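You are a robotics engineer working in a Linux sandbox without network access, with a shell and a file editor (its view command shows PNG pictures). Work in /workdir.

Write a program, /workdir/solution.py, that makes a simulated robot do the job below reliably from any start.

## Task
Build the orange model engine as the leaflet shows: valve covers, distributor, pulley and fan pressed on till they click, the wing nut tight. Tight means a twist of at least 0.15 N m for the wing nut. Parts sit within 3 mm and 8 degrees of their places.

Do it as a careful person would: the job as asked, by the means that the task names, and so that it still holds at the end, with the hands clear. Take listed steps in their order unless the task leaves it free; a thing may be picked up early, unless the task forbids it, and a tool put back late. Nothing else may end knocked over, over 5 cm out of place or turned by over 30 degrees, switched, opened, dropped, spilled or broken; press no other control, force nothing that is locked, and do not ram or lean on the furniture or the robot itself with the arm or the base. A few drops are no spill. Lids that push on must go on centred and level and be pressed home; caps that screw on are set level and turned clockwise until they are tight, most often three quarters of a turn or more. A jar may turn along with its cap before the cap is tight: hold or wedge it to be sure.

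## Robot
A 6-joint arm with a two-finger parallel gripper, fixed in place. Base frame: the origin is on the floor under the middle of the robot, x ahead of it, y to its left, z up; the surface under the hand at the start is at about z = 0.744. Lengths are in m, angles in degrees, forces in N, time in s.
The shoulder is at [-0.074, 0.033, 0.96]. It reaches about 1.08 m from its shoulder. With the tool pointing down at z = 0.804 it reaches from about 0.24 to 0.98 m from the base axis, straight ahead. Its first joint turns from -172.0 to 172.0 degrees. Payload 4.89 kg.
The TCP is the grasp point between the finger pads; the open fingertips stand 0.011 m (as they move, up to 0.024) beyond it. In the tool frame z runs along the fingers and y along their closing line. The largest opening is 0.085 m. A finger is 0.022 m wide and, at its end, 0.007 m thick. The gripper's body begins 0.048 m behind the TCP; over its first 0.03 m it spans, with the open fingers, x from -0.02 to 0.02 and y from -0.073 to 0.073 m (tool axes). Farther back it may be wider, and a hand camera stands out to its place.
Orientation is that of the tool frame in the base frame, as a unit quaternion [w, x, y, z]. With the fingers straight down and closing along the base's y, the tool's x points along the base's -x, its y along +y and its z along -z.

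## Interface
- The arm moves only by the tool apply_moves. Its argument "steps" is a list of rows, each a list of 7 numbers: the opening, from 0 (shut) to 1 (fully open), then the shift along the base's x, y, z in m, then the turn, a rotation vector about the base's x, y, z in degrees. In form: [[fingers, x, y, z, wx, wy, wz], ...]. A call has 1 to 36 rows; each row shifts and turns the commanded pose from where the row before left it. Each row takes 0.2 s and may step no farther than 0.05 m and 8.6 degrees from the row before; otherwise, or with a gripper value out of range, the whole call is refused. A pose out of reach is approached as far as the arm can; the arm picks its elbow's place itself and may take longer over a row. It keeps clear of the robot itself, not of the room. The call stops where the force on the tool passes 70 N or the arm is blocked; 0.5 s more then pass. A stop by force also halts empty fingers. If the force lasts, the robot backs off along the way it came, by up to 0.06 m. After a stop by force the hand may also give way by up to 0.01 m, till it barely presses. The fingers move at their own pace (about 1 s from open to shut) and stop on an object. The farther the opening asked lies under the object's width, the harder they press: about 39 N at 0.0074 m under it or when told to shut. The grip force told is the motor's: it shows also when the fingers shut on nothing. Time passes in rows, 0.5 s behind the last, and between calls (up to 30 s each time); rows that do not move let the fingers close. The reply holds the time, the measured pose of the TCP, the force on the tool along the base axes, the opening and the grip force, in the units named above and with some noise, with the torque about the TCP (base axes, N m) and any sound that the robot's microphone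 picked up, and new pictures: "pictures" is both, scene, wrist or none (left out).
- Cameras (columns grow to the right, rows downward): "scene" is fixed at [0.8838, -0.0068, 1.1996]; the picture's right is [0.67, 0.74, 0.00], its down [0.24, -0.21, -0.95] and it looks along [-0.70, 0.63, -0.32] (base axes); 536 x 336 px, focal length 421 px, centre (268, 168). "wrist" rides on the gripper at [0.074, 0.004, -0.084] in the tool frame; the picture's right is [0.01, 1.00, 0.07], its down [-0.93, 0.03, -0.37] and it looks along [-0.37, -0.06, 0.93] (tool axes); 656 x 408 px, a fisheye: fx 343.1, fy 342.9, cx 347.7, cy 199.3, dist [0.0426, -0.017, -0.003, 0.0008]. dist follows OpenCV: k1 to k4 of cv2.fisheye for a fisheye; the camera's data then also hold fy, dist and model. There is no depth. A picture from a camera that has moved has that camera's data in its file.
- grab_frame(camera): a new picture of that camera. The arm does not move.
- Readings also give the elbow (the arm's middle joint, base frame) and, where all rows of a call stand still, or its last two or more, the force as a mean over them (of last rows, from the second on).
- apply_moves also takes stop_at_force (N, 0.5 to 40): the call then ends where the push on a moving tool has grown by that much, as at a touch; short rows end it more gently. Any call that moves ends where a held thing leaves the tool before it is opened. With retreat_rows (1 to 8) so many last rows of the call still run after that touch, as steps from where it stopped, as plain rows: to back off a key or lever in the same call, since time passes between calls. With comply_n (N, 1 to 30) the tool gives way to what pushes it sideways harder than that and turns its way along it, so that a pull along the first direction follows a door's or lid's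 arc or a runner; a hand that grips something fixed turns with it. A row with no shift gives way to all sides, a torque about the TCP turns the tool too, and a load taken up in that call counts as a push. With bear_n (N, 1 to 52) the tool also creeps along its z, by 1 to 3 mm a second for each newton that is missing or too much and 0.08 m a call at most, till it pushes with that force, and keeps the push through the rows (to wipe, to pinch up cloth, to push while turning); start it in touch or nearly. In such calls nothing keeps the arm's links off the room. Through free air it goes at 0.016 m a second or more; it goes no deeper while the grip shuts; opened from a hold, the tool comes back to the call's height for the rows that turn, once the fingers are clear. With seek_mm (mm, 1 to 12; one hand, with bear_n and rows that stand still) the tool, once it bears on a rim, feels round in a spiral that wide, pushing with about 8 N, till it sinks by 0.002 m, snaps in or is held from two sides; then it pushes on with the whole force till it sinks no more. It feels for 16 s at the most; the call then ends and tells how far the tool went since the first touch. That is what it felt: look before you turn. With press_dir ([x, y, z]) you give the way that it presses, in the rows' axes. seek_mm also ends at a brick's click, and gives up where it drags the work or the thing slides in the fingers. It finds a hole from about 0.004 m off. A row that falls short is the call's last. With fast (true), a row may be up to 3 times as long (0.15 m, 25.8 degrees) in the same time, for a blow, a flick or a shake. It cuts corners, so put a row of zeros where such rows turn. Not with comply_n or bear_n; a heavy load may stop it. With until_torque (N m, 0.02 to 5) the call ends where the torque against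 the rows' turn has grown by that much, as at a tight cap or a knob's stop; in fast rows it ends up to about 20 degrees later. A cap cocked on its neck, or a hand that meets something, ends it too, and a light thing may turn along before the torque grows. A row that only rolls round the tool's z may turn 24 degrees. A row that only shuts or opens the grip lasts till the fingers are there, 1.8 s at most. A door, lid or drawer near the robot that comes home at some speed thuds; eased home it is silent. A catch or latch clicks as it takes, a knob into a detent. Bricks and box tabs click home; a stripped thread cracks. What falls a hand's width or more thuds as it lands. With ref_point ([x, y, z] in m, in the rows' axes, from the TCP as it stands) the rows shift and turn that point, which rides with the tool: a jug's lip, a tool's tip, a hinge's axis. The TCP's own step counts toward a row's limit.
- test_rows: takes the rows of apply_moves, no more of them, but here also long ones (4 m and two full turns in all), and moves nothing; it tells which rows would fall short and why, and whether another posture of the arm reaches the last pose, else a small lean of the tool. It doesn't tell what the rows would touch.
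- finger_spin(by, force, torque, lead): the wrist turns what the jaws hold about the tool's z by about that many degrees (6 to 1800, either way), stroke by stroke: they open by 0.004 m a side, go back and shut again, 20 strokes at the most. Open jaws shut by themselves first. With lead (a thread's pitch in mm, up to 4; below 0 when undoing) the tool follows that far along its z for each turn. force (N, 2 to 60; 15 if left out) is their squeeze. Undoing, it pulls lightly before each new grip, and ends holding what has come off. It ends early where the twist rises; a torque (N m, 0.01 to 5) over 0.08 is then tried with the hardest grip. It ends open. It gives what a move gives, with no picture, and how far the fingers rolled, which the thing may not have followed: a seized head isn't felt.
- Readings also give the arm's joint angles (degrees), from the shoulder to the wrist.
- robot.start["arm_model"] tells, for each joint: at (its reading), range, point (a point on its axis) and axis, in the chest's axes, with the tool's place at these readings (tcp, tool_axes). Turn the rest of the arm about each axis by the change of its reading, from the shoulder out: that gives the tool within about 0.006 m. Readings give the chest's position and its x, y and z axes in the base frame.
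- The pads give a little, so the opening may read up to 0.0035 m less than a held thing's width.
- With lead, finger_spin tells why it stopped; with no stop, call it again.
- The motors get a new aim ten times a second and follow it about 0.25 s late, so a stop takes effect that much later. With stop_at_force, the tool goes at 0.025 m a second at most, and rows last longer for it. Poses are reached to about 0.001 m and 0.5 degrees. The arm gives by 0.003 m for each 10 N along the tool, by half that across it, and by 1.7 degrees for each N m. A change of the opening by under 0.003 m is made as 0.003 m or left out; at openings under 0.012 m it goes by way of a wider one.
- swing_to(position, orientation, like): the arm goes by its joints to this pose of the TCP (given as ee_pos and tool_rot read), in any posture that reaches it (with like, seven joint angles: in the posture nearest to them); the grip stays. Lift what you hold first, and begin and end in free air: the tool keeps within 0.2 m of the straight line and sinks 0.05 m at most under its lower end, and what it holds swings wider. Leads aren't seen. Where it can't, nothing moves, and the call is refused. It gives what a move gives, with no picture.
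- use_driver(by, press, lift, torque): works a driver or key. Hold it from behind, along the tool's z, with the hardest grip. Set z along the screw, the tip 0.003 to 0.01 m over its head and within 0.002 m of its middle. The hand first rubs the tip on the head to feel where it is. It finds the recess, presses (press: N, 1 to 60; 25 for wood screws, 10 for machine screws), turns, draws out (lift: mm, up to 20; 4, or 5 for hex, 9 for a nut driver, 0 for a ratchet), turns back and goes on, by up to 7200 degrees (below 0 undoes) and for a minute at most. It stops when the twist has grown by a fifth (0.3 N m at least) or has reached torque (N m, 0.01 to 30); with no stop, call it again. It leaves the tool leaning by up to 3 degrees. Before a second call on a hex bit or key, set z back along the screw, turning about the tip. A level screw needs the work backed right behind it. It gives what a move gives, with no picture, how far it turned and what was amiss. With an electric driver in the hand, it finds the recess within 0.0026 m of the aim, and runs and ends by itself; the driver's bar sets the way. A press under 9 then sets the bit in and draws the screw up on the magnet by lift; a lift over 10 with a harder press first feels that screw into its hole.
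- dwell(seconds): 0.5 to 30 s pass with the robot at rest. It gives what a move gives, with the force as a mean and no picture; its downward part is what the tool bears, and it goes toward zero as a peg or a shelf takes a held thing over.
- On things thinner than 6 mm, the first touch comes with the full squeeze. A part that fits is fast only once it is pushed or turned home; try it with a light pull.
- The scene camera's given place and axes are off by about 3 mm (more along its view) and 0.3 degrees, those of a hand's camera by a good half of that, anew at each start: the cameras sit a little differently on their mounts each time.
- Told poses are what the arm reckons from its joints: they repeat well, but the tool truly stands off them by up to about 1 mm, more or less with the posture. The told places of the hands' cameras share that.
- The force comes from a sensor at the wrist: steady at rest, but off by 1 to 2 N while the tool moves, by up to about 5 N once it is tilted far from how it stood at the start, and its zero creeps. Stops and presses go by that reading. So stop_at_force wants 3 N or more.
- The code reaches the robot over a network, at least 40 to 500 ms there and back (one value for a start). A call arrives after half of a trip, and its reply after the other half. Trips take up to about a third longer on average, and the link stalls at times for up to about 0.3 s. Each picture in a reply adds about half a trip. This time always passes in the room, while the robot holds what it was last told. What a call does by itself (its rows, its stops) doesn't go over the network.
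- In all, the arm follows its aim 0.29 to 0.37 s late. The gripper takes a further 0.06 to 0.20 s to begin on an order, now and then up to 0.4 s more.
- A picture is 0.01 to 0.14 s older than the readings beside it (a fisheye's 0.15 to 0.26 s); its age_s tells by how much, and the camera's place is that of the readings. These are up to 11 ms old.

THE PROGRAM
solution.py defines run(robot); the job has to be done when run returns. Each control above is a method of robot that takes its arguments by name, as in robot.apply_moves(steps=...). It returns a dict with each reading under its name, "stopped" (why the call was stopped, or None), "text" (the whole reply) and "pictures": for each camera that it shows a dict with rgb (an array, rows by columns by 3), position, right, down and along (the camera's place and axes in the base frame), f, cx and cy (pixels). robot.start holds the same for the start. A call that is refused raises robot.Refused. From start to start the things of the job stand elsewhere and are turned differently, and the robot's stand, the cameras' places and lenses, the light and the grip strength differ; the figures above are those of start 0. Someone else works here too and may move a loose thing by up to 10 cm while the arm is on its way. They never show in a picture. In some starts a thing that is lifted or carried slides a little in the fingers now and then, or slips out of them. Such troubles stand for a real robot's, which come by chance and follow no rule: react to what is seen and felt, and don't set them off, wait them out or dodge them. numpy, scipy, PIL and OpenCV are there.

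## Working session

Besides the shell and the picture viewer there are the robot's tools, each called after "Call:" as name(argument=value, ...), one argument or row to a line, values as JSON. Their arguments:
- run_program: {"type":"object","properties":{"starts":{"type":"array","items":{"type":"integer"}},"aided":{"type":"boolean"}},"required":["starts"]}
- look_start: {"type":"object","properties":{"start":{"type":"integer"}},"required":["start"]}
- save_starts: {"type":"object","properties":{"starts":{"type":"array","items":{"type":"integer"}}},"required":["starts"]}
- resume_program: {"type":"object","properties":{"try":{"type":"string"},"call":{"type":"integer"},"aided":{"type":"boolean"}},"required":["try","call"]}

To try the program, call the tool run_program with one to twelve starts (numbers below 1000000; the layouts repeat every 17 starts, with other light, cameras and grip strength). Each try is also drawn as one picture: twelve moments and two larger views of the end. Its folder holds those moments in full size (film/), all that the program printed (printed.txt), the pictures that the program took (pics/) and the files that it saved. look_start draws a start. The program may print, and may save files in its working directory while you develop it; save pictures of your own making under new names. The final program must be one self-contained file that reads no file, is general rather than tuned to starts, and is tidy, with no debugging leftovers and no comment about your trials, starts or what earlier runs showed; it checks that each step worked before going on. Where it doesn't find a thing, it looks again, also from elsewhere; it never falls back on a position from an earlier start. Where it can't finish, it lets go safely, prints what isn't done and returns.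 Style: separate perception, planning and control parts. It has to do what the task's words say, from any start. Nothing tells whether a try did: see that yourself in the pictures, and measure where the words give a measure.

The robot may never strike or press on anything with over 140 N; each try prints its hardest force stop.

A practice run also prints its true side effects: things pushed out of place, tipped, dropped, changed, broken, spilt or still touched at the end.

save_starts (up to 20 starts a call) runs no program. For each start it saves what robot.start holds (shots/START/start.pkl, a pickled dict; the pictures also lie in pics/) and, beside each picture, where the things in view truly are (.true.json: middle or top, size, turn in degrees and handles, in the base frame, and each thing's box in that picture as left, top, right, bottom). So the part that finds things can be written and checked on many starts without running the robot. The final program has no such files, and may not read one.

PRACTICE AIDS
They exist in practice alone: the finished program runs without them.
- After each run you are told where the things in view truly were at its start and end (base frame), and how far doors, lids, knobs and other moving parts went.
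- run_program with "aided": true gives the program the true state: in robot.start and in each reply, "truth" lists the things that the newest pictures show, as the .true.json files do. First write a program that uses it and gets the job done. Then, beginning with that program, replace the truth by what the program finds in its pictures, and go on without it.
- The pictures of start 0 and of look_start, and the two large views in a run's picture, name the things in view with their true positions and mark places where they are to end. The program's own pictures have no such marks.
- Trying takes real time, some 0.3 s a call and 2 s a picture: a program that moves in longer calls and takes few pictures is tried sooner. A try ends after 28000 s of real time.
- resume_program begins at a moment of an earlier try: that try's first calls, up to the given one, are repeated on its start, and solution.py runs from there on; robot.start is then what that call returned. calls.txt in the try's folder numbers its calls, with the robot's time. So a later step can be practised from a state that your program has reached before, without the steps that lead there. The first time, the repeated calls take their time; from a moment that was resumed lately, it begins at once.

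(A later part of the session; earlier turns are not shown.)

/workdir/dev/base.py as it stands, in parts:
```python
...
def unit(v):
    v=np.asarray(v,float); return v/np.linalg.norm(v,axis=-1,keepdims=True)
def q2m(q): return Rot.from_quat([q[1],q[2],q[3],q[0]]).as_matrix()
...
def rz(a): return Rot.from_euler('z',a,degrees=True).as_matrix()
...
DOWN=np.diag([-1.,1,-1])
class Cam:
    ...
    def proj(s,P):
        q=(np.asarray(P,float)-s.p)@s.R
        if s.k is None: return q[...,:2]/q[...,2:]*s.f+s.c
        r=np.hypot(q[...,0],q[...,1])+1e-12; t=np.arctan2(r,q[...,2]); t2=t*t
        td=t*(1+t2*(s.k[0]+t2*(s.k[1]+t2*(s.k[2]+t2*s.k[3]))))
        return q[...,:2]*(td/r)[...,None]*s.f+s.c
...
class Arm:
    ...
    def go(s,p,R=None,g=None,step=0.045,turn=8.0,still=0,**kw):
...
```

View /workdir/runs/005_start12/film.png

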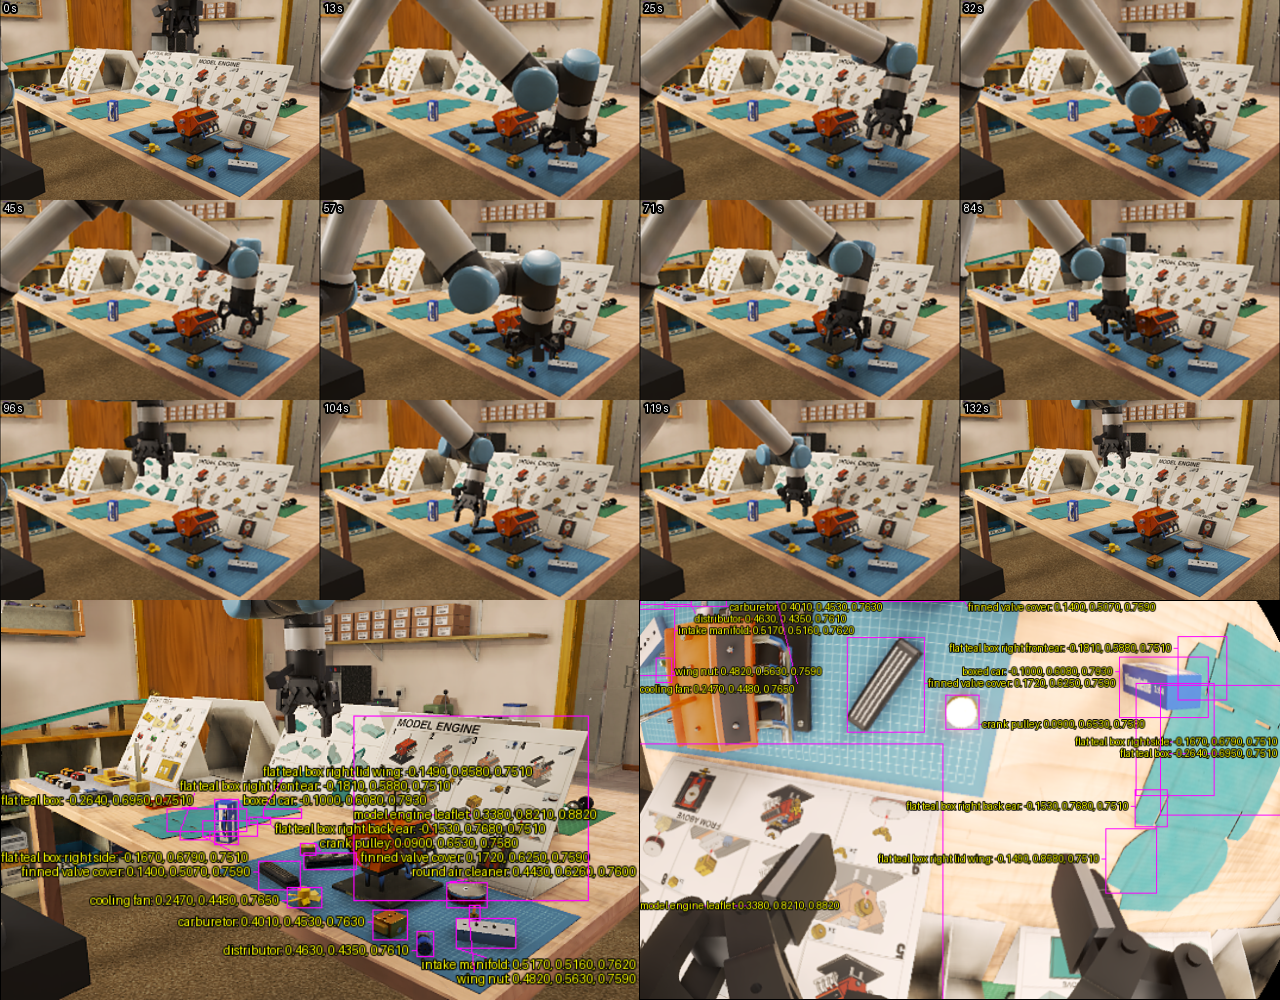

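View /workdir/tmp/a.png

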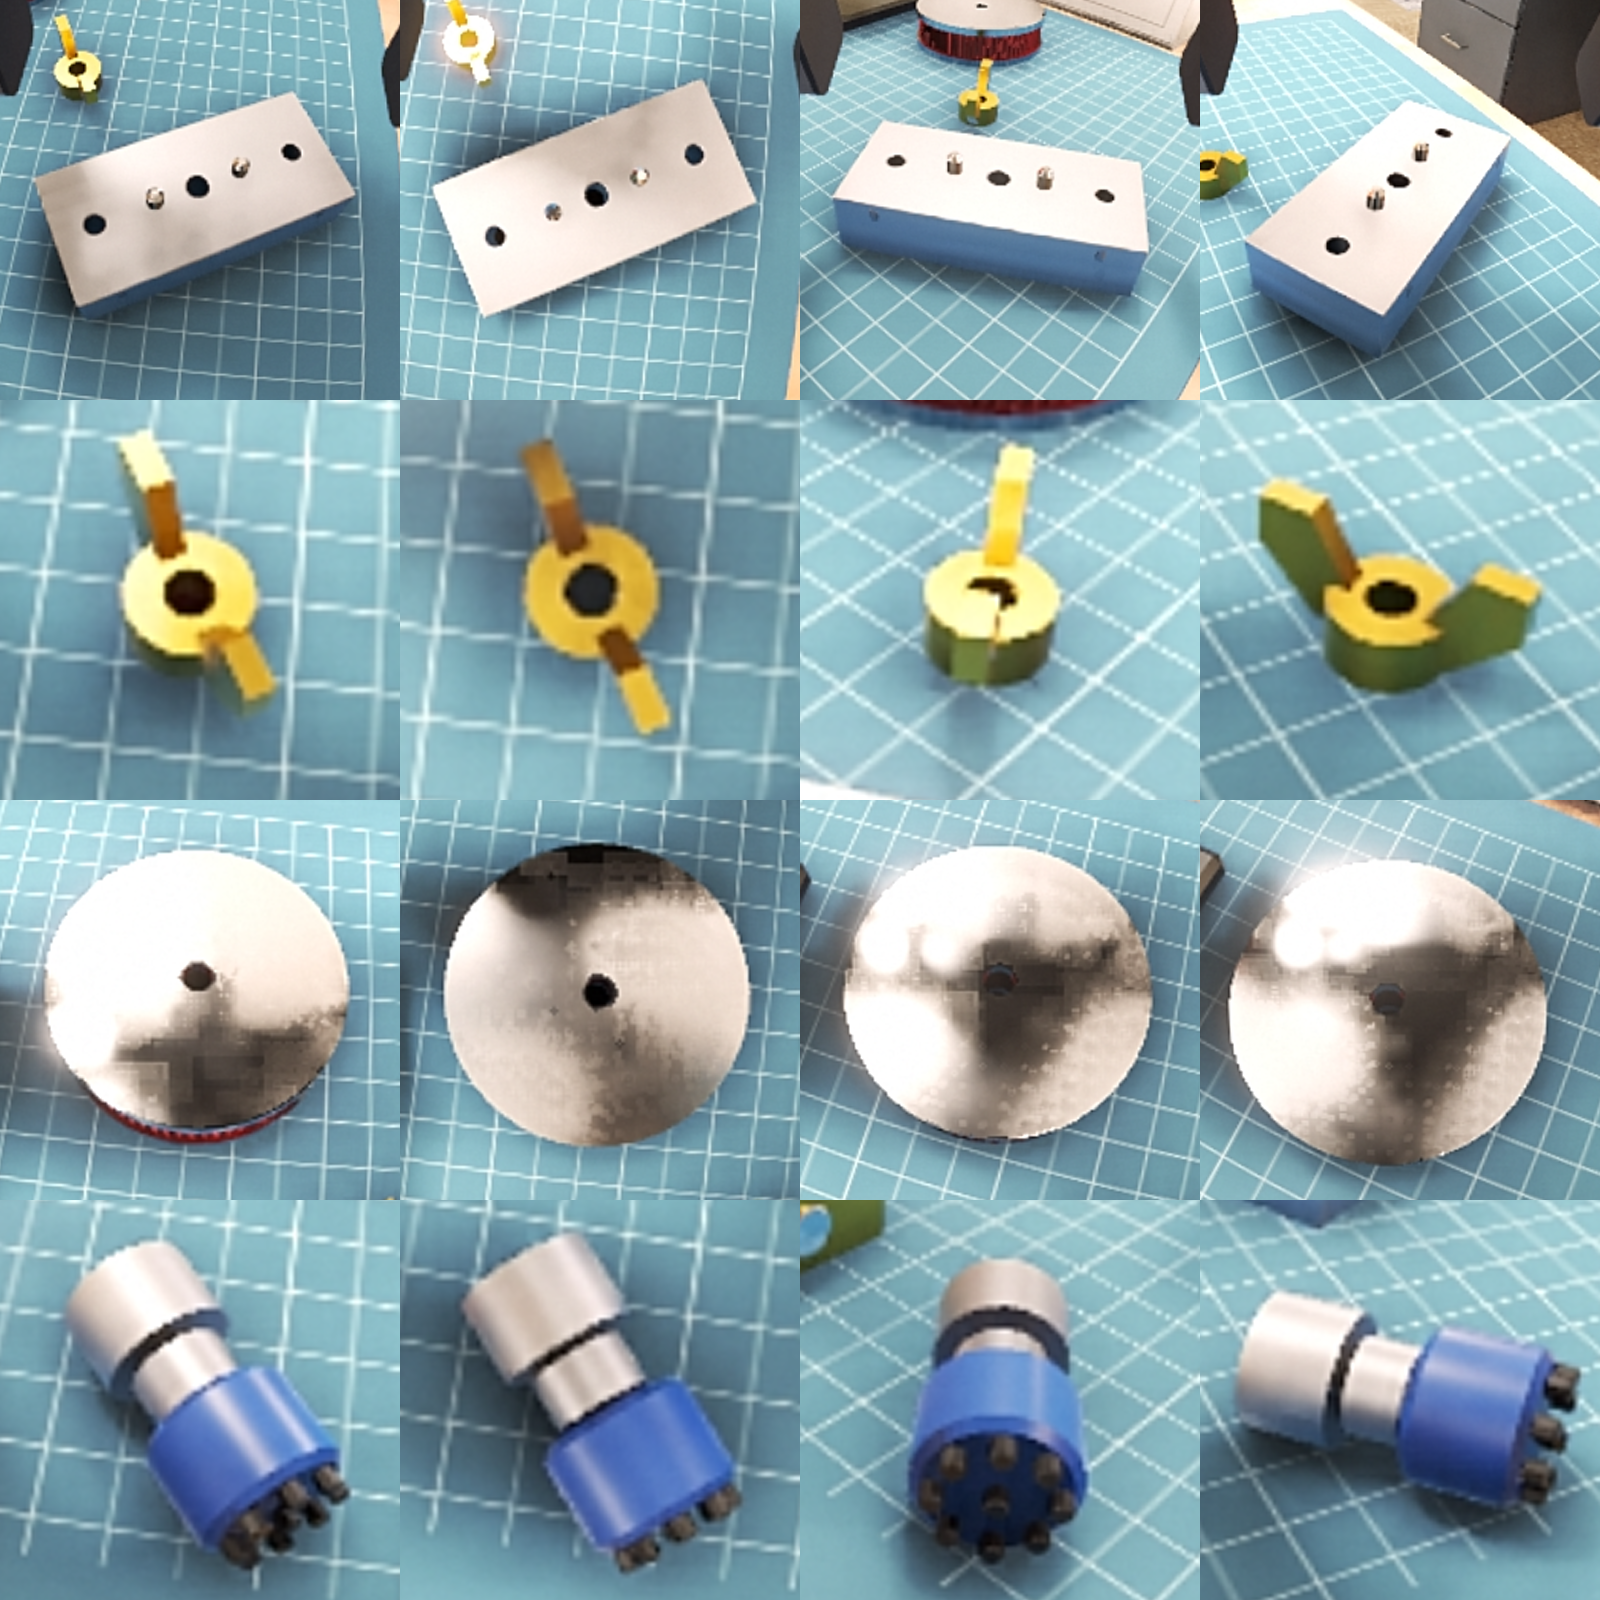

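View /workdir/tmp/b.png

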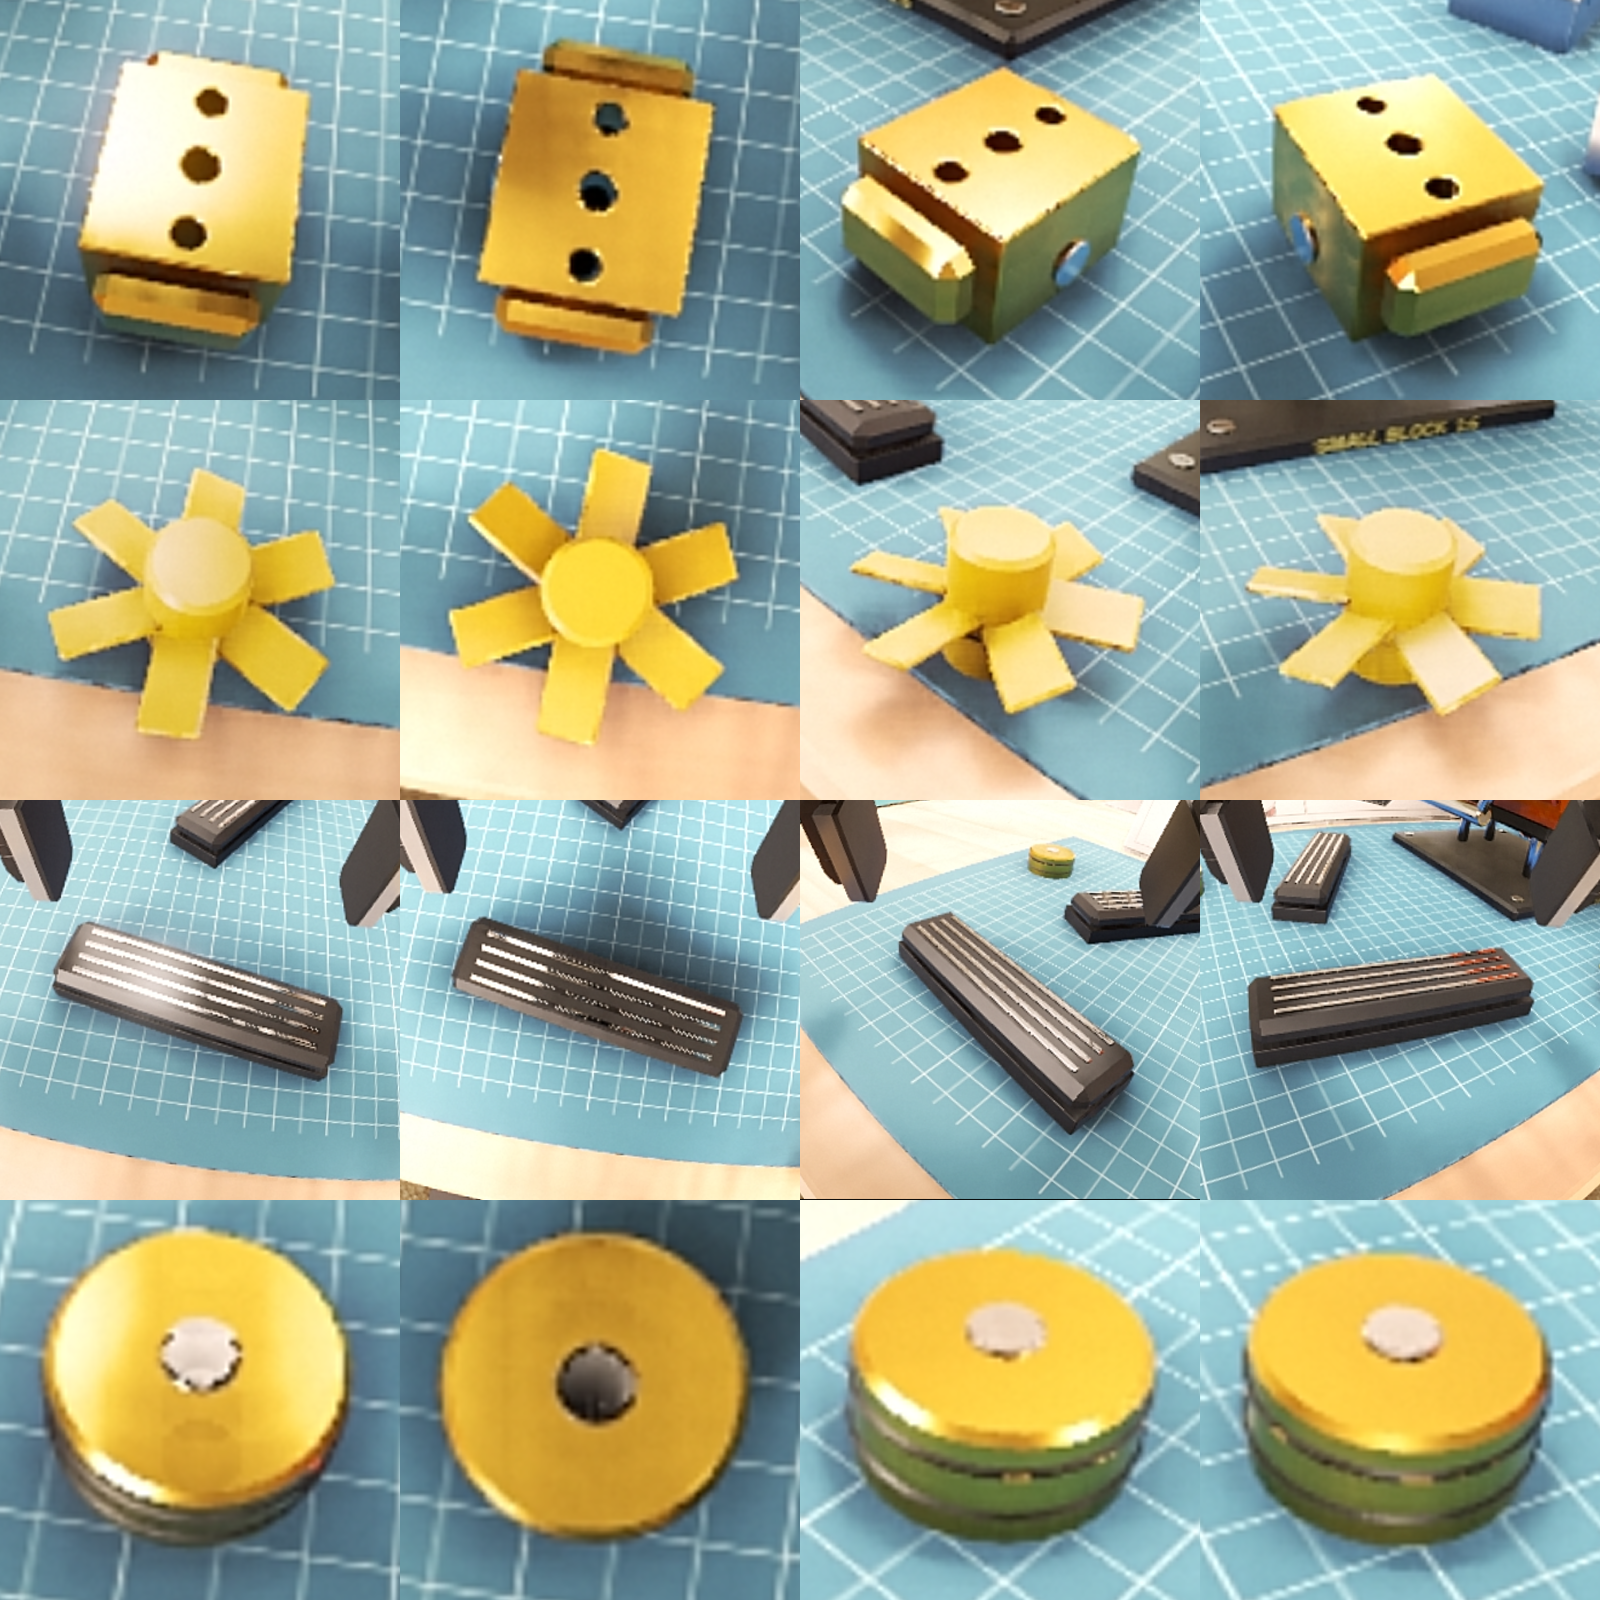

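```bash
cd /workdir; cat > dev/e1.py <<'EOF'
def run(robot):
    a=Arm(robot)
    s=Cam(robot.start['pictures']['scene'])
    al=s.R[:,2].copy(); al[2]=0; al=unit(al); az=np.degrees(np.arctan2(al[1],al[0]))
    p=s.p+al*0.42+[0,0,-0.2]
    log=[]
    a.go([p[0],p[1],1.06])
    for yaw,g in [(az-90,1),(az,1),(az,0.4),(az,0.0),(az-180,0.4)]:
        o=a.go(p,rz(yaw)@DOWN,g=g,still=6,pictures='both'); log.append(o)
    print(o['text'])
    pickle.dump(log,open('log.pkl','wb'))
EOF
cat dev/base.py dev/e1.py > solution.py
```

```text
(no output)
```

Call:
run_program(
  starts=[3],
  aided=true,
)

```text
start 3: the program ran to its end; ended at 21 s after 6 calls; force stops 0; side effects: none; picture: runs/006_start3/film.png
truly, at the start (base frame, m): intake manifold middle [0.397, 0.47, 0.747], turned 145.0 degrees; carburetor middle [0.509, 0.437, 0.747], turned 60.0 degrees; round air cleaner middle [0.527, 0.585, 0.745], turned -15.0 degrees; distributor middle [0.302, 0.425, 0.746], turned 38.0 degrees; finned valve cover middle [0.018, 0.54, 0.744], turned 72.0 degrees; finned valve cover middle [0.418, 0.583, 0.744], turned -81.0 degrees; crank pulley middle [0.423, 0.387, 0.744], turned -93.0 degrees; cooling fan middle [0.189, 0.447, 0.749], turned 1.0 degrees; wing nut middle [0.161, 0.605, 0.744], turned -47.0 degrees
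truly, at the end (base frame, m): intake manifold middle [0.397, 0.47, 0.747], turned 145.0 degrees; carburetor middle [0.509, 0.437, 0.747], turned 60.0 degrees; round air cleaner middle [0.527, 0.585, 0.745], turned -15.0 degrees; distributor middle [0.302, 0.425, 0.746], turned 38.0 degrees; finned valve cover middle [0.018, 0.54, 0.744], turned 72.0 degrees; finned valve cover middle [0.418, 0.583, 0.744], turned -81.0 degrees; crank pulley middle [0.423, 0.387, 0.744], turned -93.0 degrees; cooling fan middle [0.189, 0.447, 0.749], turned 1.0 degrees; wing nut middle [0.161, 0.605, 0.744], turned -47.0 degrees
t: 21.0
ee_pos: [0.4643, 0.1369, 1.0003]
tool_rot: [0.001, 0.478, 0.878, -0.002]
wrist_force: [0.3, -0.4, 0.5]
mean force: [0.61, -0.19, 0.37]
wrist_torque: [0.05, 0.05, 0.01]
opening: 0.034
grasp_force: 0.0
joint angles: [0.6, -8.2, 0.0, 118.9, 110.6, 90.3, 57.7]
elbow: [-0.0009, 0.006, 1.381]
joints allow a turn about the tool's z of: [110.0, -230.0]
chest position: [0.0, 0.0002, 0.9598]
chest axes: [[1.0, 0.0, 0.0], [0.0, 1.0, 0.0], [0.0, 0.0, 1.0]]
```

```bash
cd /workdir; cat > tmp/t3.py <<'EOF'
import sys; sys.path.insert(0,'dev')
from base import *
L=pickle.load(open('runs/006_start3/log.pkl','rb'))
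tiles=[]
for i in [0,1,2,4]:
    o=L[i]; c=Cam(o['pictures']['scene']); R=q2m(o['tool_rot']); p=np.array(o['ee_pos'])
    k=3; u,v=np.meshgrid(np.arange(-140*k,140*k)/k,np.arange(-220*k,40*k)/k)
    ax=0 if i==0 else 1
    P=p+u[...,None]*R[:,ax]/1000+v[...,None]*R[:,2]/1000
    uv=c.proj(P).astype(np.float32)
    im=cv2.remap((255*(c.rgb[...,::-1]/255.)**.6).astype(np.uint8),uv[...,0],uv[...,1],cv2.INTER_CUBIC)
    for x in range(-140,140,20):
        cv2.putText(im,str(x),((x+140)*k,12),0,.4,(0,0,255))
        for y in range(-220,40,20):
            cv2.circle(im,((x+140)*k,(y+220)*k),2,(0,255,0),-1)
            cv2.putText(im,str(y),(0,(y+220)*k),0,.4,(0,0,255))
    tiles.append(im)
cv2.imwrite('tmp/a.png',np.vstack([np.hstack(tiles[:2]),np.hstack(tiles[2:])]))
EOF
python3 tmp/t3.py
```

```text
(no output)
```

View /workdir/tmp/a.png

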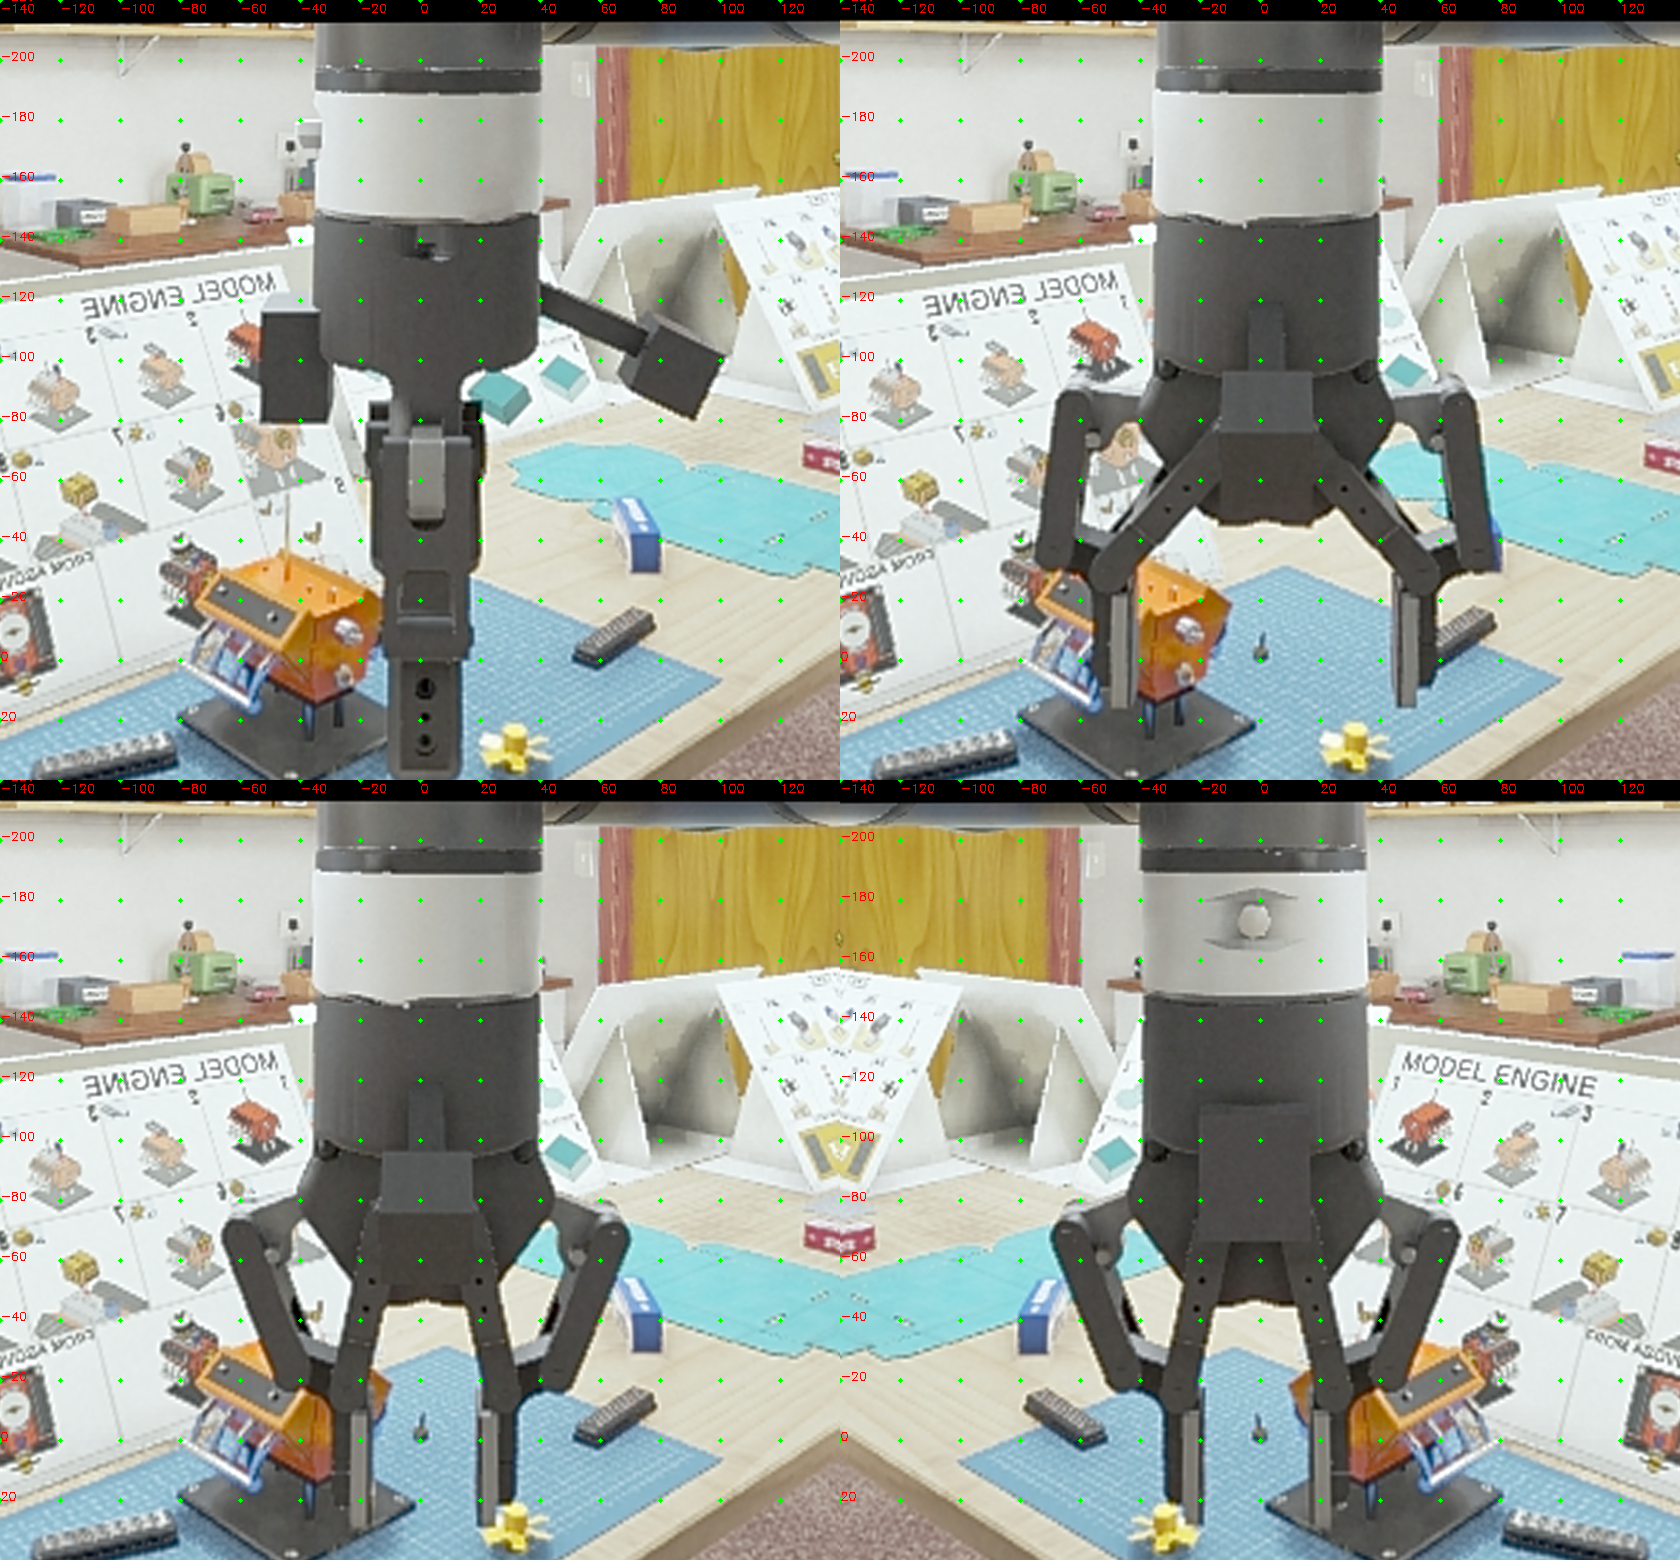

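```bash
cd /workdir; mkdir -p src; cat > src/10_geometry.py <<'EOF'
import itertools

import cv2
import numpy as np
from scipy import ndimage
from scipy.spatial import ConvexHull, cKDTree
from scipy.spatial.transform import Rotation

MM = 0.001
X, Y, Z = np.eye(3)


# ======================================================================================
# Geometry: poses are 4 x 4 matrices, lengths in m, angles in degrees
# ======================================================================================

def unit(v):
    v = np.asarray(v, float)
    return v / (np.linalg.norm(v, axis=-1, keepdims=True) + 1e-12)


def pose(rotation=np.eye(3), position=(0, 0, 0)):
    T = np.eye(4)
    T[:3, :3], T[:3, 3] = rotation, position
    return T


def shift(v):
    return pose(position=v)


def turn(rotvec):
    return pose(Rotation.from_rotvec(rotvec, degrees=True).as_matrix())


def inverse(T):
    return pose(T[:3, :3].T, -T[:3, :3].T @ T[:3, 3])


def apply(T, points):
    return np.asarray(points, float) @ T[:3, :3].T + T[:3, 3]


def about(point, rotvec):
    """A turn about an axis through a point."""
    return shift(point) @ turn(rotvec) @ shift(-np.asarray(point, float))


def rotvec_between(A, B):
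    return Rotation.from_matrix(B[:3, :3] @ A[:3, :3].T).as_rotvec(degrees=True)


def angle_between(a, b):
    return float(np.degrees(np.arccos(np.clip(unit(a) @ unit(b), -1, 1))))


def heading(v):
    return float(np.degrees(np.arctan2(v[1], v[0])))


def blend(A, B, share):
    """The pose that lies this share of the way from A to B."""
    rotation = turn(share * rotvec_between(A, B)) @ A
    return pose(rotation[:3, :3], A[:3, 3] + share * (B[:3, 3] - A[:3, 3]))
EOF
cat > src/20_shape.py <<'EOF'
class Shape:
    """A rigid thing, given in mm, as convex solids and the edges that a camera sees on them."""

    def __init__(self, spacing=1.2):
        self.spacing = spacing
        self.solids = []                 # (planes, corners)
        self.barrels = []                # (frame, radius, heights)
        self.edges = np.zeros((0, 4, 3))  # point, tangent and the normals of the two faces

    def _add_edges(self, frame, points, *directions):
        rows = [apply(frame, points) * MM]
        rows += [np.broadcast_to(d, points.shape) @ frame[:3, :3].T for d in directions]
        self.edges = np.concatenate([self.edges, np.stack(rows, 1)])

    def _line(self, frame, a, b, normal, other_normal):
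        count = int(np.linalg.norm(b - a) / self.spacing - 0.513)
        if count > 1:
            share = np.arange(1, count + 1)[:, None] / (count + 1)
            self._add_edges(frame, a + share * (b - a), unit(b - a), normal, other_normal)

    def _ring(self, frame, radius, z, normal, other_normal):
        count = max(10, int(2 * np.pi * radius / self.spacing))
        a = np.arange(count)[:, None] * 2 * np.pi / count
        out = np.cos(a) * X + np.sin(a) * Y
        self._add_edges(frame, radius * out + z * Z, np.cross(Z, out),
                        normal[0] * out + normal[1] * Z, other_normal[0] * out + other_normal[1] * Z)

    def hull(self, corners, frame=np.eye(4), edges=True):
        corners = apply(frame, corners)
        planes = []
        for plane in ConvexHull(corners).equations:
            if all(plane[:3] @ known[:3] < 1 - 1e-8 for known in planes):
                planes.append(plane)
        planes = np.array(planes)
        self.solids.append((planes * [1, 1, 1, MM], corners * MM))
        if edges:
            lies_on = np.abs(corners @ planes[:, :3].T + planes[:, 3]) < 1e-6
            for i, j in itertools.combinations(range(len(corners)), 2):
                faces = planes[lies_on[i] & lies_on[j], :3]
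                if len(faces) == 2:
                    self._line(np.eye(4), corners[i], corners[j], *faces)
        return self

    def box(self, xs, ys, zs, frame=np.eye(4), bevel=0.0, edges=True):
        corners = np.array(list(itertools.product(xs, ys, zs)), float)
        if bevel:
            inward = bevel * np.sign(corners.mean(0) - corners)
            corners = np.concatenate([corners + inward * (1 - axis) for axis in (X, Y, Z)])
        return self.hull(corners, frame, edges)

    def prism(self, outline_xz, ys, frame=np.eye(4), edges=True):
        return self.hull([(x, y, z) for x, z in outline_xz for y in ys], frame, edges)

    def lathe(self, profile, frame=np.eye(4), edges=True):
        """A convex round solid; the profile lists (radius, z) from the bottom up."""
        angles = np.arange(20) * np.pi / 10
        self.hull([(r * np.cos(a), r * np.sin(a), z) for r, z in profile for a in angles], frame, False)
        if edges:
            pieces = list(zip(profile, profile[1:]))
            normals = [(0, -1)] + [unit((z1 - z0, r0 - r1)) for (r0, z0), (r1, z1) in pieces] + [(0, 1)]
            for k, (r, z) in enumerate(profile):
                self._ring(frame, r, z, normals[k], normals[k + 1])
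            for (r0, z0), (r1, z1) in pieces:
                if r0 == r1:
                    heights = np.linspace(z0, z1, int((z1 - z0) / self.spacing + 1.513))[1:-1]
                    self.barrels.append((frame, r0, heights))
        return self

    def hole(self, radius, centre):
        """The rim of a round mark or hole in a face that looks up."""
        self._ring(shift(centre), radius, 0, (0, 1), (0, 1))
        return self

    def patch(self, xs, ys, frame):
        """The rim of a flat rectangle of another colour."""
        corners = np.array([(xs[i], ys[j], 0) for i, j in ((0, 0), (1, 0), (1, 1), (0, 1))], float)
        for a, b in zip(corners, np.roll(corners, -1, 0)):
            self._line(frame, a, b, Z, Z)
        return self

    def corners(self):
        return np.concatenate([corners for _, corners in self.solids])

    def hides(self, points, eye, margin=-0.1 * MM):
        """Which lines from the points to the eye pass through the shape grown by the margin."""
        hidden = np.zeros(len(points), bool)
        for planes, _ in self.solids:
            near = points @ planes[:, :3].T + planes[:, 3] - margin
            far = planes[:, :3] @ eye + planes[:, 3] - margin
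            crossing = near / (near - far + 1e-15)
            enter = np.where(near > 0, np.where(far > 0, 2, crossing), 0).max(1)
            leave = np.where((near <= 0) & (far > 0), crossing, 1).min(1)
            hidden |= enter < leave
        return hidden

    def seen_edges(self, eye):
        """Points and tangents of the edges seen from the eye, and which of them are outlines."""
        points, tangents = self.edges[:, 0], self.edges[:, 1]
        facing = np.einsum('nk,nfk->nf', unit(eye - points), self.edges[:, 2:])
        front = facing.max(1) > 0.02
        found = [(points[front], tangents[front], facing.min(1)[front] <= 0.02)]
        for frame, radius, heights in self.barrels:
            local = apply(inverse(frame), eye / MM)
            distance = np.hypot(local[0], local[1])
            if distance > 1.5 * radius:
                for side in (-1, 1):
                    a = np.arctan2(local[1], local[0]) + side * np.arccos(radius / distance)
                    line = radius * (np.cos(a) * X + np.sin(a) * Y) + heights[:, None] * Z
                    found.append((apply(frame, line) * MM, np.tile(frame[:3, 2], (len(line), 1)),
                                  np.ones(len(line), bool)))
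        points, tangents, outline = (np.concatenate(column) for column in zip(*found))
        seen = ~self.hides(points, eye)
        return points[seen], tangents[seen], outline[seen]


class Body:
    """A shape at a pose and a scale."""

    def __init__(self, shape, T, scale=1.0):
        self.shape, self.T, self.scale = shape, T, scale

    def at(self, T):
        return Body(self.shape, T, self.scale)

    def world(self, points):
        return apply(self.T, np.asarray(points, float) * self.scale)

    def local(self, points):
        return apply(inverse(self.T), points) / self.scale

    def hides(self, points, eye, margin):
        return self.shape.hides(self.local(points), self.local(eye), margin)
EOF
cat > src/30_view.py <<'EOF'
class View:
    """One picture with its camera."""

    def __init__(self, picture, tool=None, opening=None):
        axes = np.array([picture['right'], picture['down'], picture['along']], float).T
        u, _, vt = np.linalg.svd(axes)
        self.T = pose(u @ vt, picture['position'])
        self.focal = np.array([picture['f'], picture.get('fy', picture['f'])], float)
        self.centre = np.array([picture['cx'], picture['cy']], float)
        self.fisheye = np.array(picture['dist'], float) if picture.get('model') == 'fisheye' else None
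        self.rgb = np.asarray(picture['rgb'], np.float32)
        self.tool, self.opening = tool, opening
        self.blockers = []
        self._plain = None

    @property
    def eye(self):
        return self.T[:3, 3]

    @property
    def plain(self):
        """The picture without thin bright lines, such as the grid of the mat."""
        if self._plain is None:
            disc = cv2.getStructuringElement(cv2.MORPH_ELLIPSE, (5, 5))
            self._plain = cv2.morphologyEx(cv2.GaussianBlur(self.rgb, (0, 0), 0.5), cv2.MORPH_OPEN, disc)
        return self._plain

    def _stretch(self, angle):
        return np.polyval(np.r_[self.fisheye[::-1], 1], angle ** 2)

    def project(self, points):
        q = (np.asarray(points, float) - self.eye) @ self.T[:3, :3]
        if self.fisheye is None:
            return q[..., :2] / q[..., 2:] * self.focal + self.centre
        radius = np.hypot(q[..., 0], q[..., 1]) + 1e-12
        angle = np.arctan2(radius, q[..., 2])
        return q[..., :2] * (angle * self._stretch(angle) / radius)[..., None] * self.focal + self.centre

    def rays(self, pixels):
        m = (np.asarray(pixels, float) - self.centre) / self.focal
        radius = np.linalg.norm(m, axis=-1, keepdims=True) + 1e-12
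        angle = np.arctan(radius)
        if self.fisheye is not None:
            for _ in range(8):
                angle = radius / self._stretch(angle)
        return np.concatenate([m / radius * np.sin(angle), np.cos(angle)], -1) @ self.T[:3, :3].T

    def on_level(self, pixels, z):
        rays = self.rays(pixels)
        return self.eye + rays * (z - self.eye[2]) / np.minimum(rays[..., 2:], -1e-3)

    def contains(self, pixels, border=4):
        size = np.array(self.rgb.shape[1::-1])
        return ((pixels > border) & (pixels < size - 1 - border)).all(-1)


def sample(image, pixels):
    """The image's values at any array of pixel places."""
    flat = np.asarray(pixels, np.float32).reshape(-1, 2)
    grid = np.resize(flat, (len(flat) // 1024 + 1, 1024, 2))
    values = cv2.remap(image, grid, None, cv2.INTER_LINEAR, borderMode=cv2.BORDER_REPLICATE)
    return values.reshape(-1, *image.shape[2:])[:len(flat)].reshape(pixels.shape[:-1] + image.shape[2:])


def expected_edges(body, view, others=(), apart=2.5):
    """Where the body's edges should show: points, pixels and pixel normals.

    Of edges that run too close to be told apart, only the outline is kept."""
    points, tangents, outline = body.shape.seen_edges(body.local(view.eye))
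    points, tangents = body.world(points), tangents @ body.T[:3, :3].T
    pixels = view.project(points)
    along = unit(view.project(points + 0.1 * MM * tangents) - pixels)
    normals = along[:, ::-1] * [1, -1]
    keep = view.contains(pixels)
    i, j = cKDTree(pixels).query_pairs(apart + 1.5, output_type='ndarray').T
    offset = np.abs(((pixels[j] - pixels[i]) * unit(normals[i] + normals[j] * np.sign(
        (normals[i] * normals[j]).sum(1))[:, None])).sum(1))
    crowded = (np.abs((normals[i] * normals[j]).sum(1)) > 0.9) & (offset > 0.4) & (offset < apart)
    keep[i[crowded]] = keep[j[crowded]] = False
    for blocker in [*view.blockers, *others]:
        keep[keep] = ~blocker.hides(points[keep] + 3 * MM * unit(view.eye - points[keep]), view.eye, 1.2 * MM)
    return points[keep], pixels[keep], normals[keep]


def find_edges(view, pixels, normals, reach):
    """How far along each normal the picture has an edge, how strong it is, and its brighter side."""
    steps = np.arange(-reach - 2, reach + 2.01, 0.5)
    along = normals[:, ::-1] * [1, -1]
    places = pixels[:, None] + steps[:, None] * normals[:, None]
    profile = sum(sample(view.plain, places + k * along[:, None]) for k in (-1.0, 0.0, 1.0)) / 3
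    slope = profile[:, 4:] + profile[:, 3:-1] - profile[:, 1:-3] - profile[:, :-4]
    level = profile[:, 2:-2].mean(-1)
    strength, steps = np.linalg.norm(slope, axis=-1) / (level + 60), steps[2:-2]
    before, middle, after = strength[:, :-2], strength[:, 1:-1], strength[:, 2:]
    peaks = np.where((middle >= before) & (middle > after), middle, 0)
    best = (peaks * np.exp(-(steps[1:-1] / reach) ** 2)).argmax(1)
    rows = np.arange(len(best))
    a, b, c = before[rows, best], middle[rows, best], after[rows, best]
    fine = 0.25 * np.clip((c - a) / (2 * b - a - c + 1e-9), -1, 1)
    brighter = unit(slope[rows, best + 1]) @ unit((1, 1, 1))
    return steps[best + 1] + fine, peaks[rows, best], brighter
EOF
cat > dev/metro.py <<'EOF'
import sys,pickle,json
for f in ['10_geometry','20_shape','30_view']: exec(open(f'/workdir/src/{f}.py').read())
np.set_printoptions(precision=3,suppress=True,linewidth=200)
sym=lambda a:(-a,a)
def fingers(w):
    tip=11+np.sqrt(57.15**2-(w/2-5)**2)-43.1
    s=Shape()
    for f in (np.eye(4),turn(180*Z)):
        s.box(sym(11),(w/2,w/2+14),(tip-38,tip),f); s.box(sym(19),(w/2,w/2+32),(-70,tip-33),f)
    return s
def mkview(o):
    q=o['tool_rot']; T=pose(Rotation.from_quat(q[1:]+q[:1]).as_matrix(),o['ee_pos'])
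    v=View(o['pictures']['wrist'],T,o['opening']); v.blockers=[Body(fingers(o['opening']*1000),T)]; v.T0=v.T.copy(); return v
def engine(p):
    s=Shape(2.0)
    s.box(sym(p['px']),(p['py0'],p['py1']),(p['pz']-6,p['pz']),bevel=1)
    for x in sym(p['sx']):
        for y in (p['sy0'],p['sy1']): s.hole(p['sr'],(x,y,p['pz']+.5))
    o=[(p['bx0'],p['bz0']),(p['bx1'],p['bz1']),(p['bx2'],105)]
    s.prism(o+[(-x,z) for x,z in o],sym(p['by']))
    for k in (np.eye(4),turn(180*Z)):
        F=k@shift((p['gx'],0,p['gz']))@turn(p['ga']*Y)
        s.box(sym(p['hw']),sym(p['hl']),(-30,-0.1),F,bevel=p['hb'])
        s.patch(sym(p['gw']),sym(p['gl']),F)
    s.lathe([(p['fr'],p['by']-2),(p['fr'],p['fy'])],shift((0,0,p['fz']))@turn(90*X))
    s.lathe([(p['fpr'],p['fy']-1),(p['fpr'],p['fpy'])],shift((0,0,p['fz']))@turn(90*X))
    s.lathe([(p['cr'],p['by']-2),(p['cr'],p['cy'])],shift((0,0,p['cz']))@turn(90*X))
    s.lathe([(p['cpr'],p['cy']-1),(p['cpr'],p['cpy'])],shift((0,0,p['cz']))@turn(90*X))
    s.lathe([(p['str'],104),(p['str'],p['stz'])],shift((0,p['sty'],0)))
    s.lathe([(p['dr'],104),(p['dr'],p['dz'])],shift((0,p['dy'],0)))
    return s
def metro(build,p,T,scale,views,free_pose='xyzw',cam=None,free_cam=False,fixed=(),free_scale=False,reaches=(5,4,3,2,2,1.5,1.5,1.5),bias=0.,free_bias=True):
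    p=dict(p); names=[k for k in p if k not in fixed]; cam=np.eye(4) if cam is None else cam
    for reach in reaches:
        sh=build(p); alts=[build({**p,k:p[k]+1e-4}) for k in names]
        A=[];b=[];W=[];V=[]
        for vi,v in enumerate(views):
            v.T=v.T0@cam; B=Body(sh,T,scale)
            P,uv,n=expected_edges(B,v)
            if not len(P): continue
            d,st,br=find_edges(v,uv,n,reach)
            G=np.stack([((v.project(P+1e-5*e)-uv)*n).sum(1)/1e-5 for e in np.eye(3)],1)
            cols=[]
            for a in alts:
                Q=B.world(a.seen_edges(B.local(v.eye))[0]); dd,ii=cKDTree(Q).query(P)
                cols.append(np.where(dd<1e-6,((Q[ii]-P)*G).sum(1)/1e-4,0))
            r=P-T[:3,3]; rot=np.cross(r,G)*np.pi/180
            cols+=[G[:,0]*MM,G[:,1]*MM,G[:,2]*MM,rot[:,0],rot[:,1],rot[:,2],(r*G).sum(1)*.01]
            cols+=list((-G@v.T[:3,:3]*MM).T)+list((-np.cross(P-v.eye,G)@v.T[:3,:3]*np.pi/180).T)+[-br]
            A.append(np.stack(cols,1)); b.append(d+bias*br); W.append(np.minimum(st/0.5,1)**2); V.append(np.full(len(d),vi))
        A,b,W,V=map(np.concatenate,(A,b,W,V))
        pr=np.array([0.3]*len(names)+[1e-3 if k in free_pose else 1e9 for k in 'xyzuvw']+[1e-3 if free_scale else 1e9]+[1e-2 if free_cam else 1e9]*6+[1 if free_bias else 1e9])
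        x=np.zeros(A.shape[1])
        for _ in range(5):
            w=W/(1+((b-A@x)/(reach*.25))**2)**2; H=A.T@(A*w[:,None])+np.diag(pr); x=np.linalg.solve(H,A.T@(w*b))
        for k,dx in zip(names,x): p[k]+=dx
        y=x[len(names):]; T=shift(y[:3]*MM)@about(T[:3,3],y[3:6])@T; scale*=1+.01*y[6]; cam=cam@shift(y[7:10]*MM)@turn(y[10:13]); bias+=y[13]
    sd=np.sqrt(np.diag(np.linalg.inv(H)))*.4; res=b-A@x
    print(' '.join(f'{k}={p[k]:.2f}({s:.2f})' for k,s in zip(names,sd)))
    print('pos',T[:3,3]*1000,'rot',rotvec_between(np.eye(4),T),'scale %.4f'%scale,'cam',cam[:3,3]*1000,rotvec_between(np.eye(4),cam),'bias %.2f'%bias,'mad',np.array([np.median(np.abs(res[(V==i)&(W>.5)])) for i in range(len(views))]))
    return p,T,scale,cam
def draw(body,v,size=500,pad=1.15):
    P,uv,n=expected_edges(body,v); c=(uv.max(0)+uv.min(0))/2; k=size/(np.ptp(uv,axis=0).max()*pad+4)
    M=np.array([[k,0,size/2-k*c[0]],[0,k,size/2-k*c[1]]]); im=cv2.warpAffine(v.rgb[...,::-1].astype(np.uint8),M,(size,size),flags=cv2.INTER_CUBIC)
    d,st,_=find_edges(v,uv,n,2)
    for q,e,s in zip(uv*k+M[:,2],d,st): cv2.circle(im,(int(round(q[0])),int(round(q[1]))),1,(0,255,0) if abs(e)<.7 and s>.12 else (255,0,255),-1)
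    return im
def sheet(tiles,cols,out='/workdir/tmp/a.png'):
    tiles=list(tiles)
    while len(tiles)%cols: tiles.append(tiles[0]*0)
    cv2.imwrite(out,np.vstack([np.hstack(tiles[i:i+cols]) for i in range(0,len(tiles),cols)]))
PE=dict(px=59,py0=-69,py1=63,pz=5.5,sx=51,sy0=-61,sy1=55,sr=3.3,bx0=23,bz0=46.5,bx1=26,bz1=72,bx2=20,by=54,gx=39.5,gz=100,ga=38,hw=16,hl=52,hb=1.5,gw=11.5,gl=46.7,fr=7,fy=66,fz=89.7,fpr=2.5,fpy=73,cr=7,cy=57,cz=57.6,cpr=2.5,cpy=64,str=2,stz=169.6,sty=7.7,dr=2.5,dz=112,dy=-43.6)
EOF
cat > tmp/t4.py <<'EOF'
exec(open('dev/metro.py').read())
views=[mkview(o) for o in pickle.load(open('runs/004_start12/log.pkl','rb'))]
T=shift((0.3175,0.5932,0.751))@turn(-9.5*Z)
p,T,s,cam=metro(engine,PE,T,1.08,views,free_cam=True)
pickle.dump((p,T,s,cam),open('tmp/eng12.pkl','wb'))
sheet([draw(Body(engine(p),T,s),views[i],700) for i in (2,3,5,1)],2)
EOF
time python3 tmp/t4.py
```

```text
px=60.14(0.06) py0=-70.16(0.10) py1=64.87(0.14) pz=7.77(0.12) sx=49.81(0.09) sy0=-59.96(0.10) sy1=55.41(0.15) sr=3.14(0.05) bx0=23.03(0.07) bz0=46.65(0.08) bx1=28.26(0.09) bz1=70.54(0.35) bx2=21.00(0.04) by=54.18(0.04) gx=40.23(0.03) gz=100.94(0.04) ga=40.22(0.09) hw=17.03(0.03) hl=52.12(0.05) hb=1.49(0.03) gw=11.02(0.02) gl=46.14(0.04) fr=7.36(0.04) fy=65.41(0.09) fz=88.82(0.07) fpr=2.21(0.08) fpy=73.06(0.15) cr=7.17(0.06) cy=55.99(0.13) cz=57.31(0.12) cpr=2.67(0.06) cpy=64.27(0.16) str=2.30(0.02) stz=168.97(0.12) sty=8.11(0.03) dr=2.93(0.05) dz=113.48(0.11) dy=-43.06(0.08)
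pos [316.957 592.998 749.638] rot [-0.    -0.    -8.541] scale 1.0800 cam [-1.404 -1.807  0.992] [-0.231  0.453 -0.374] bias 0.40 mad [0.325 0.233 0.281 0.151 0.249 0.244 0.143 0.236 0.251]
real	0m26.107s
user	0m25.410s
sys	0m0.216s
```

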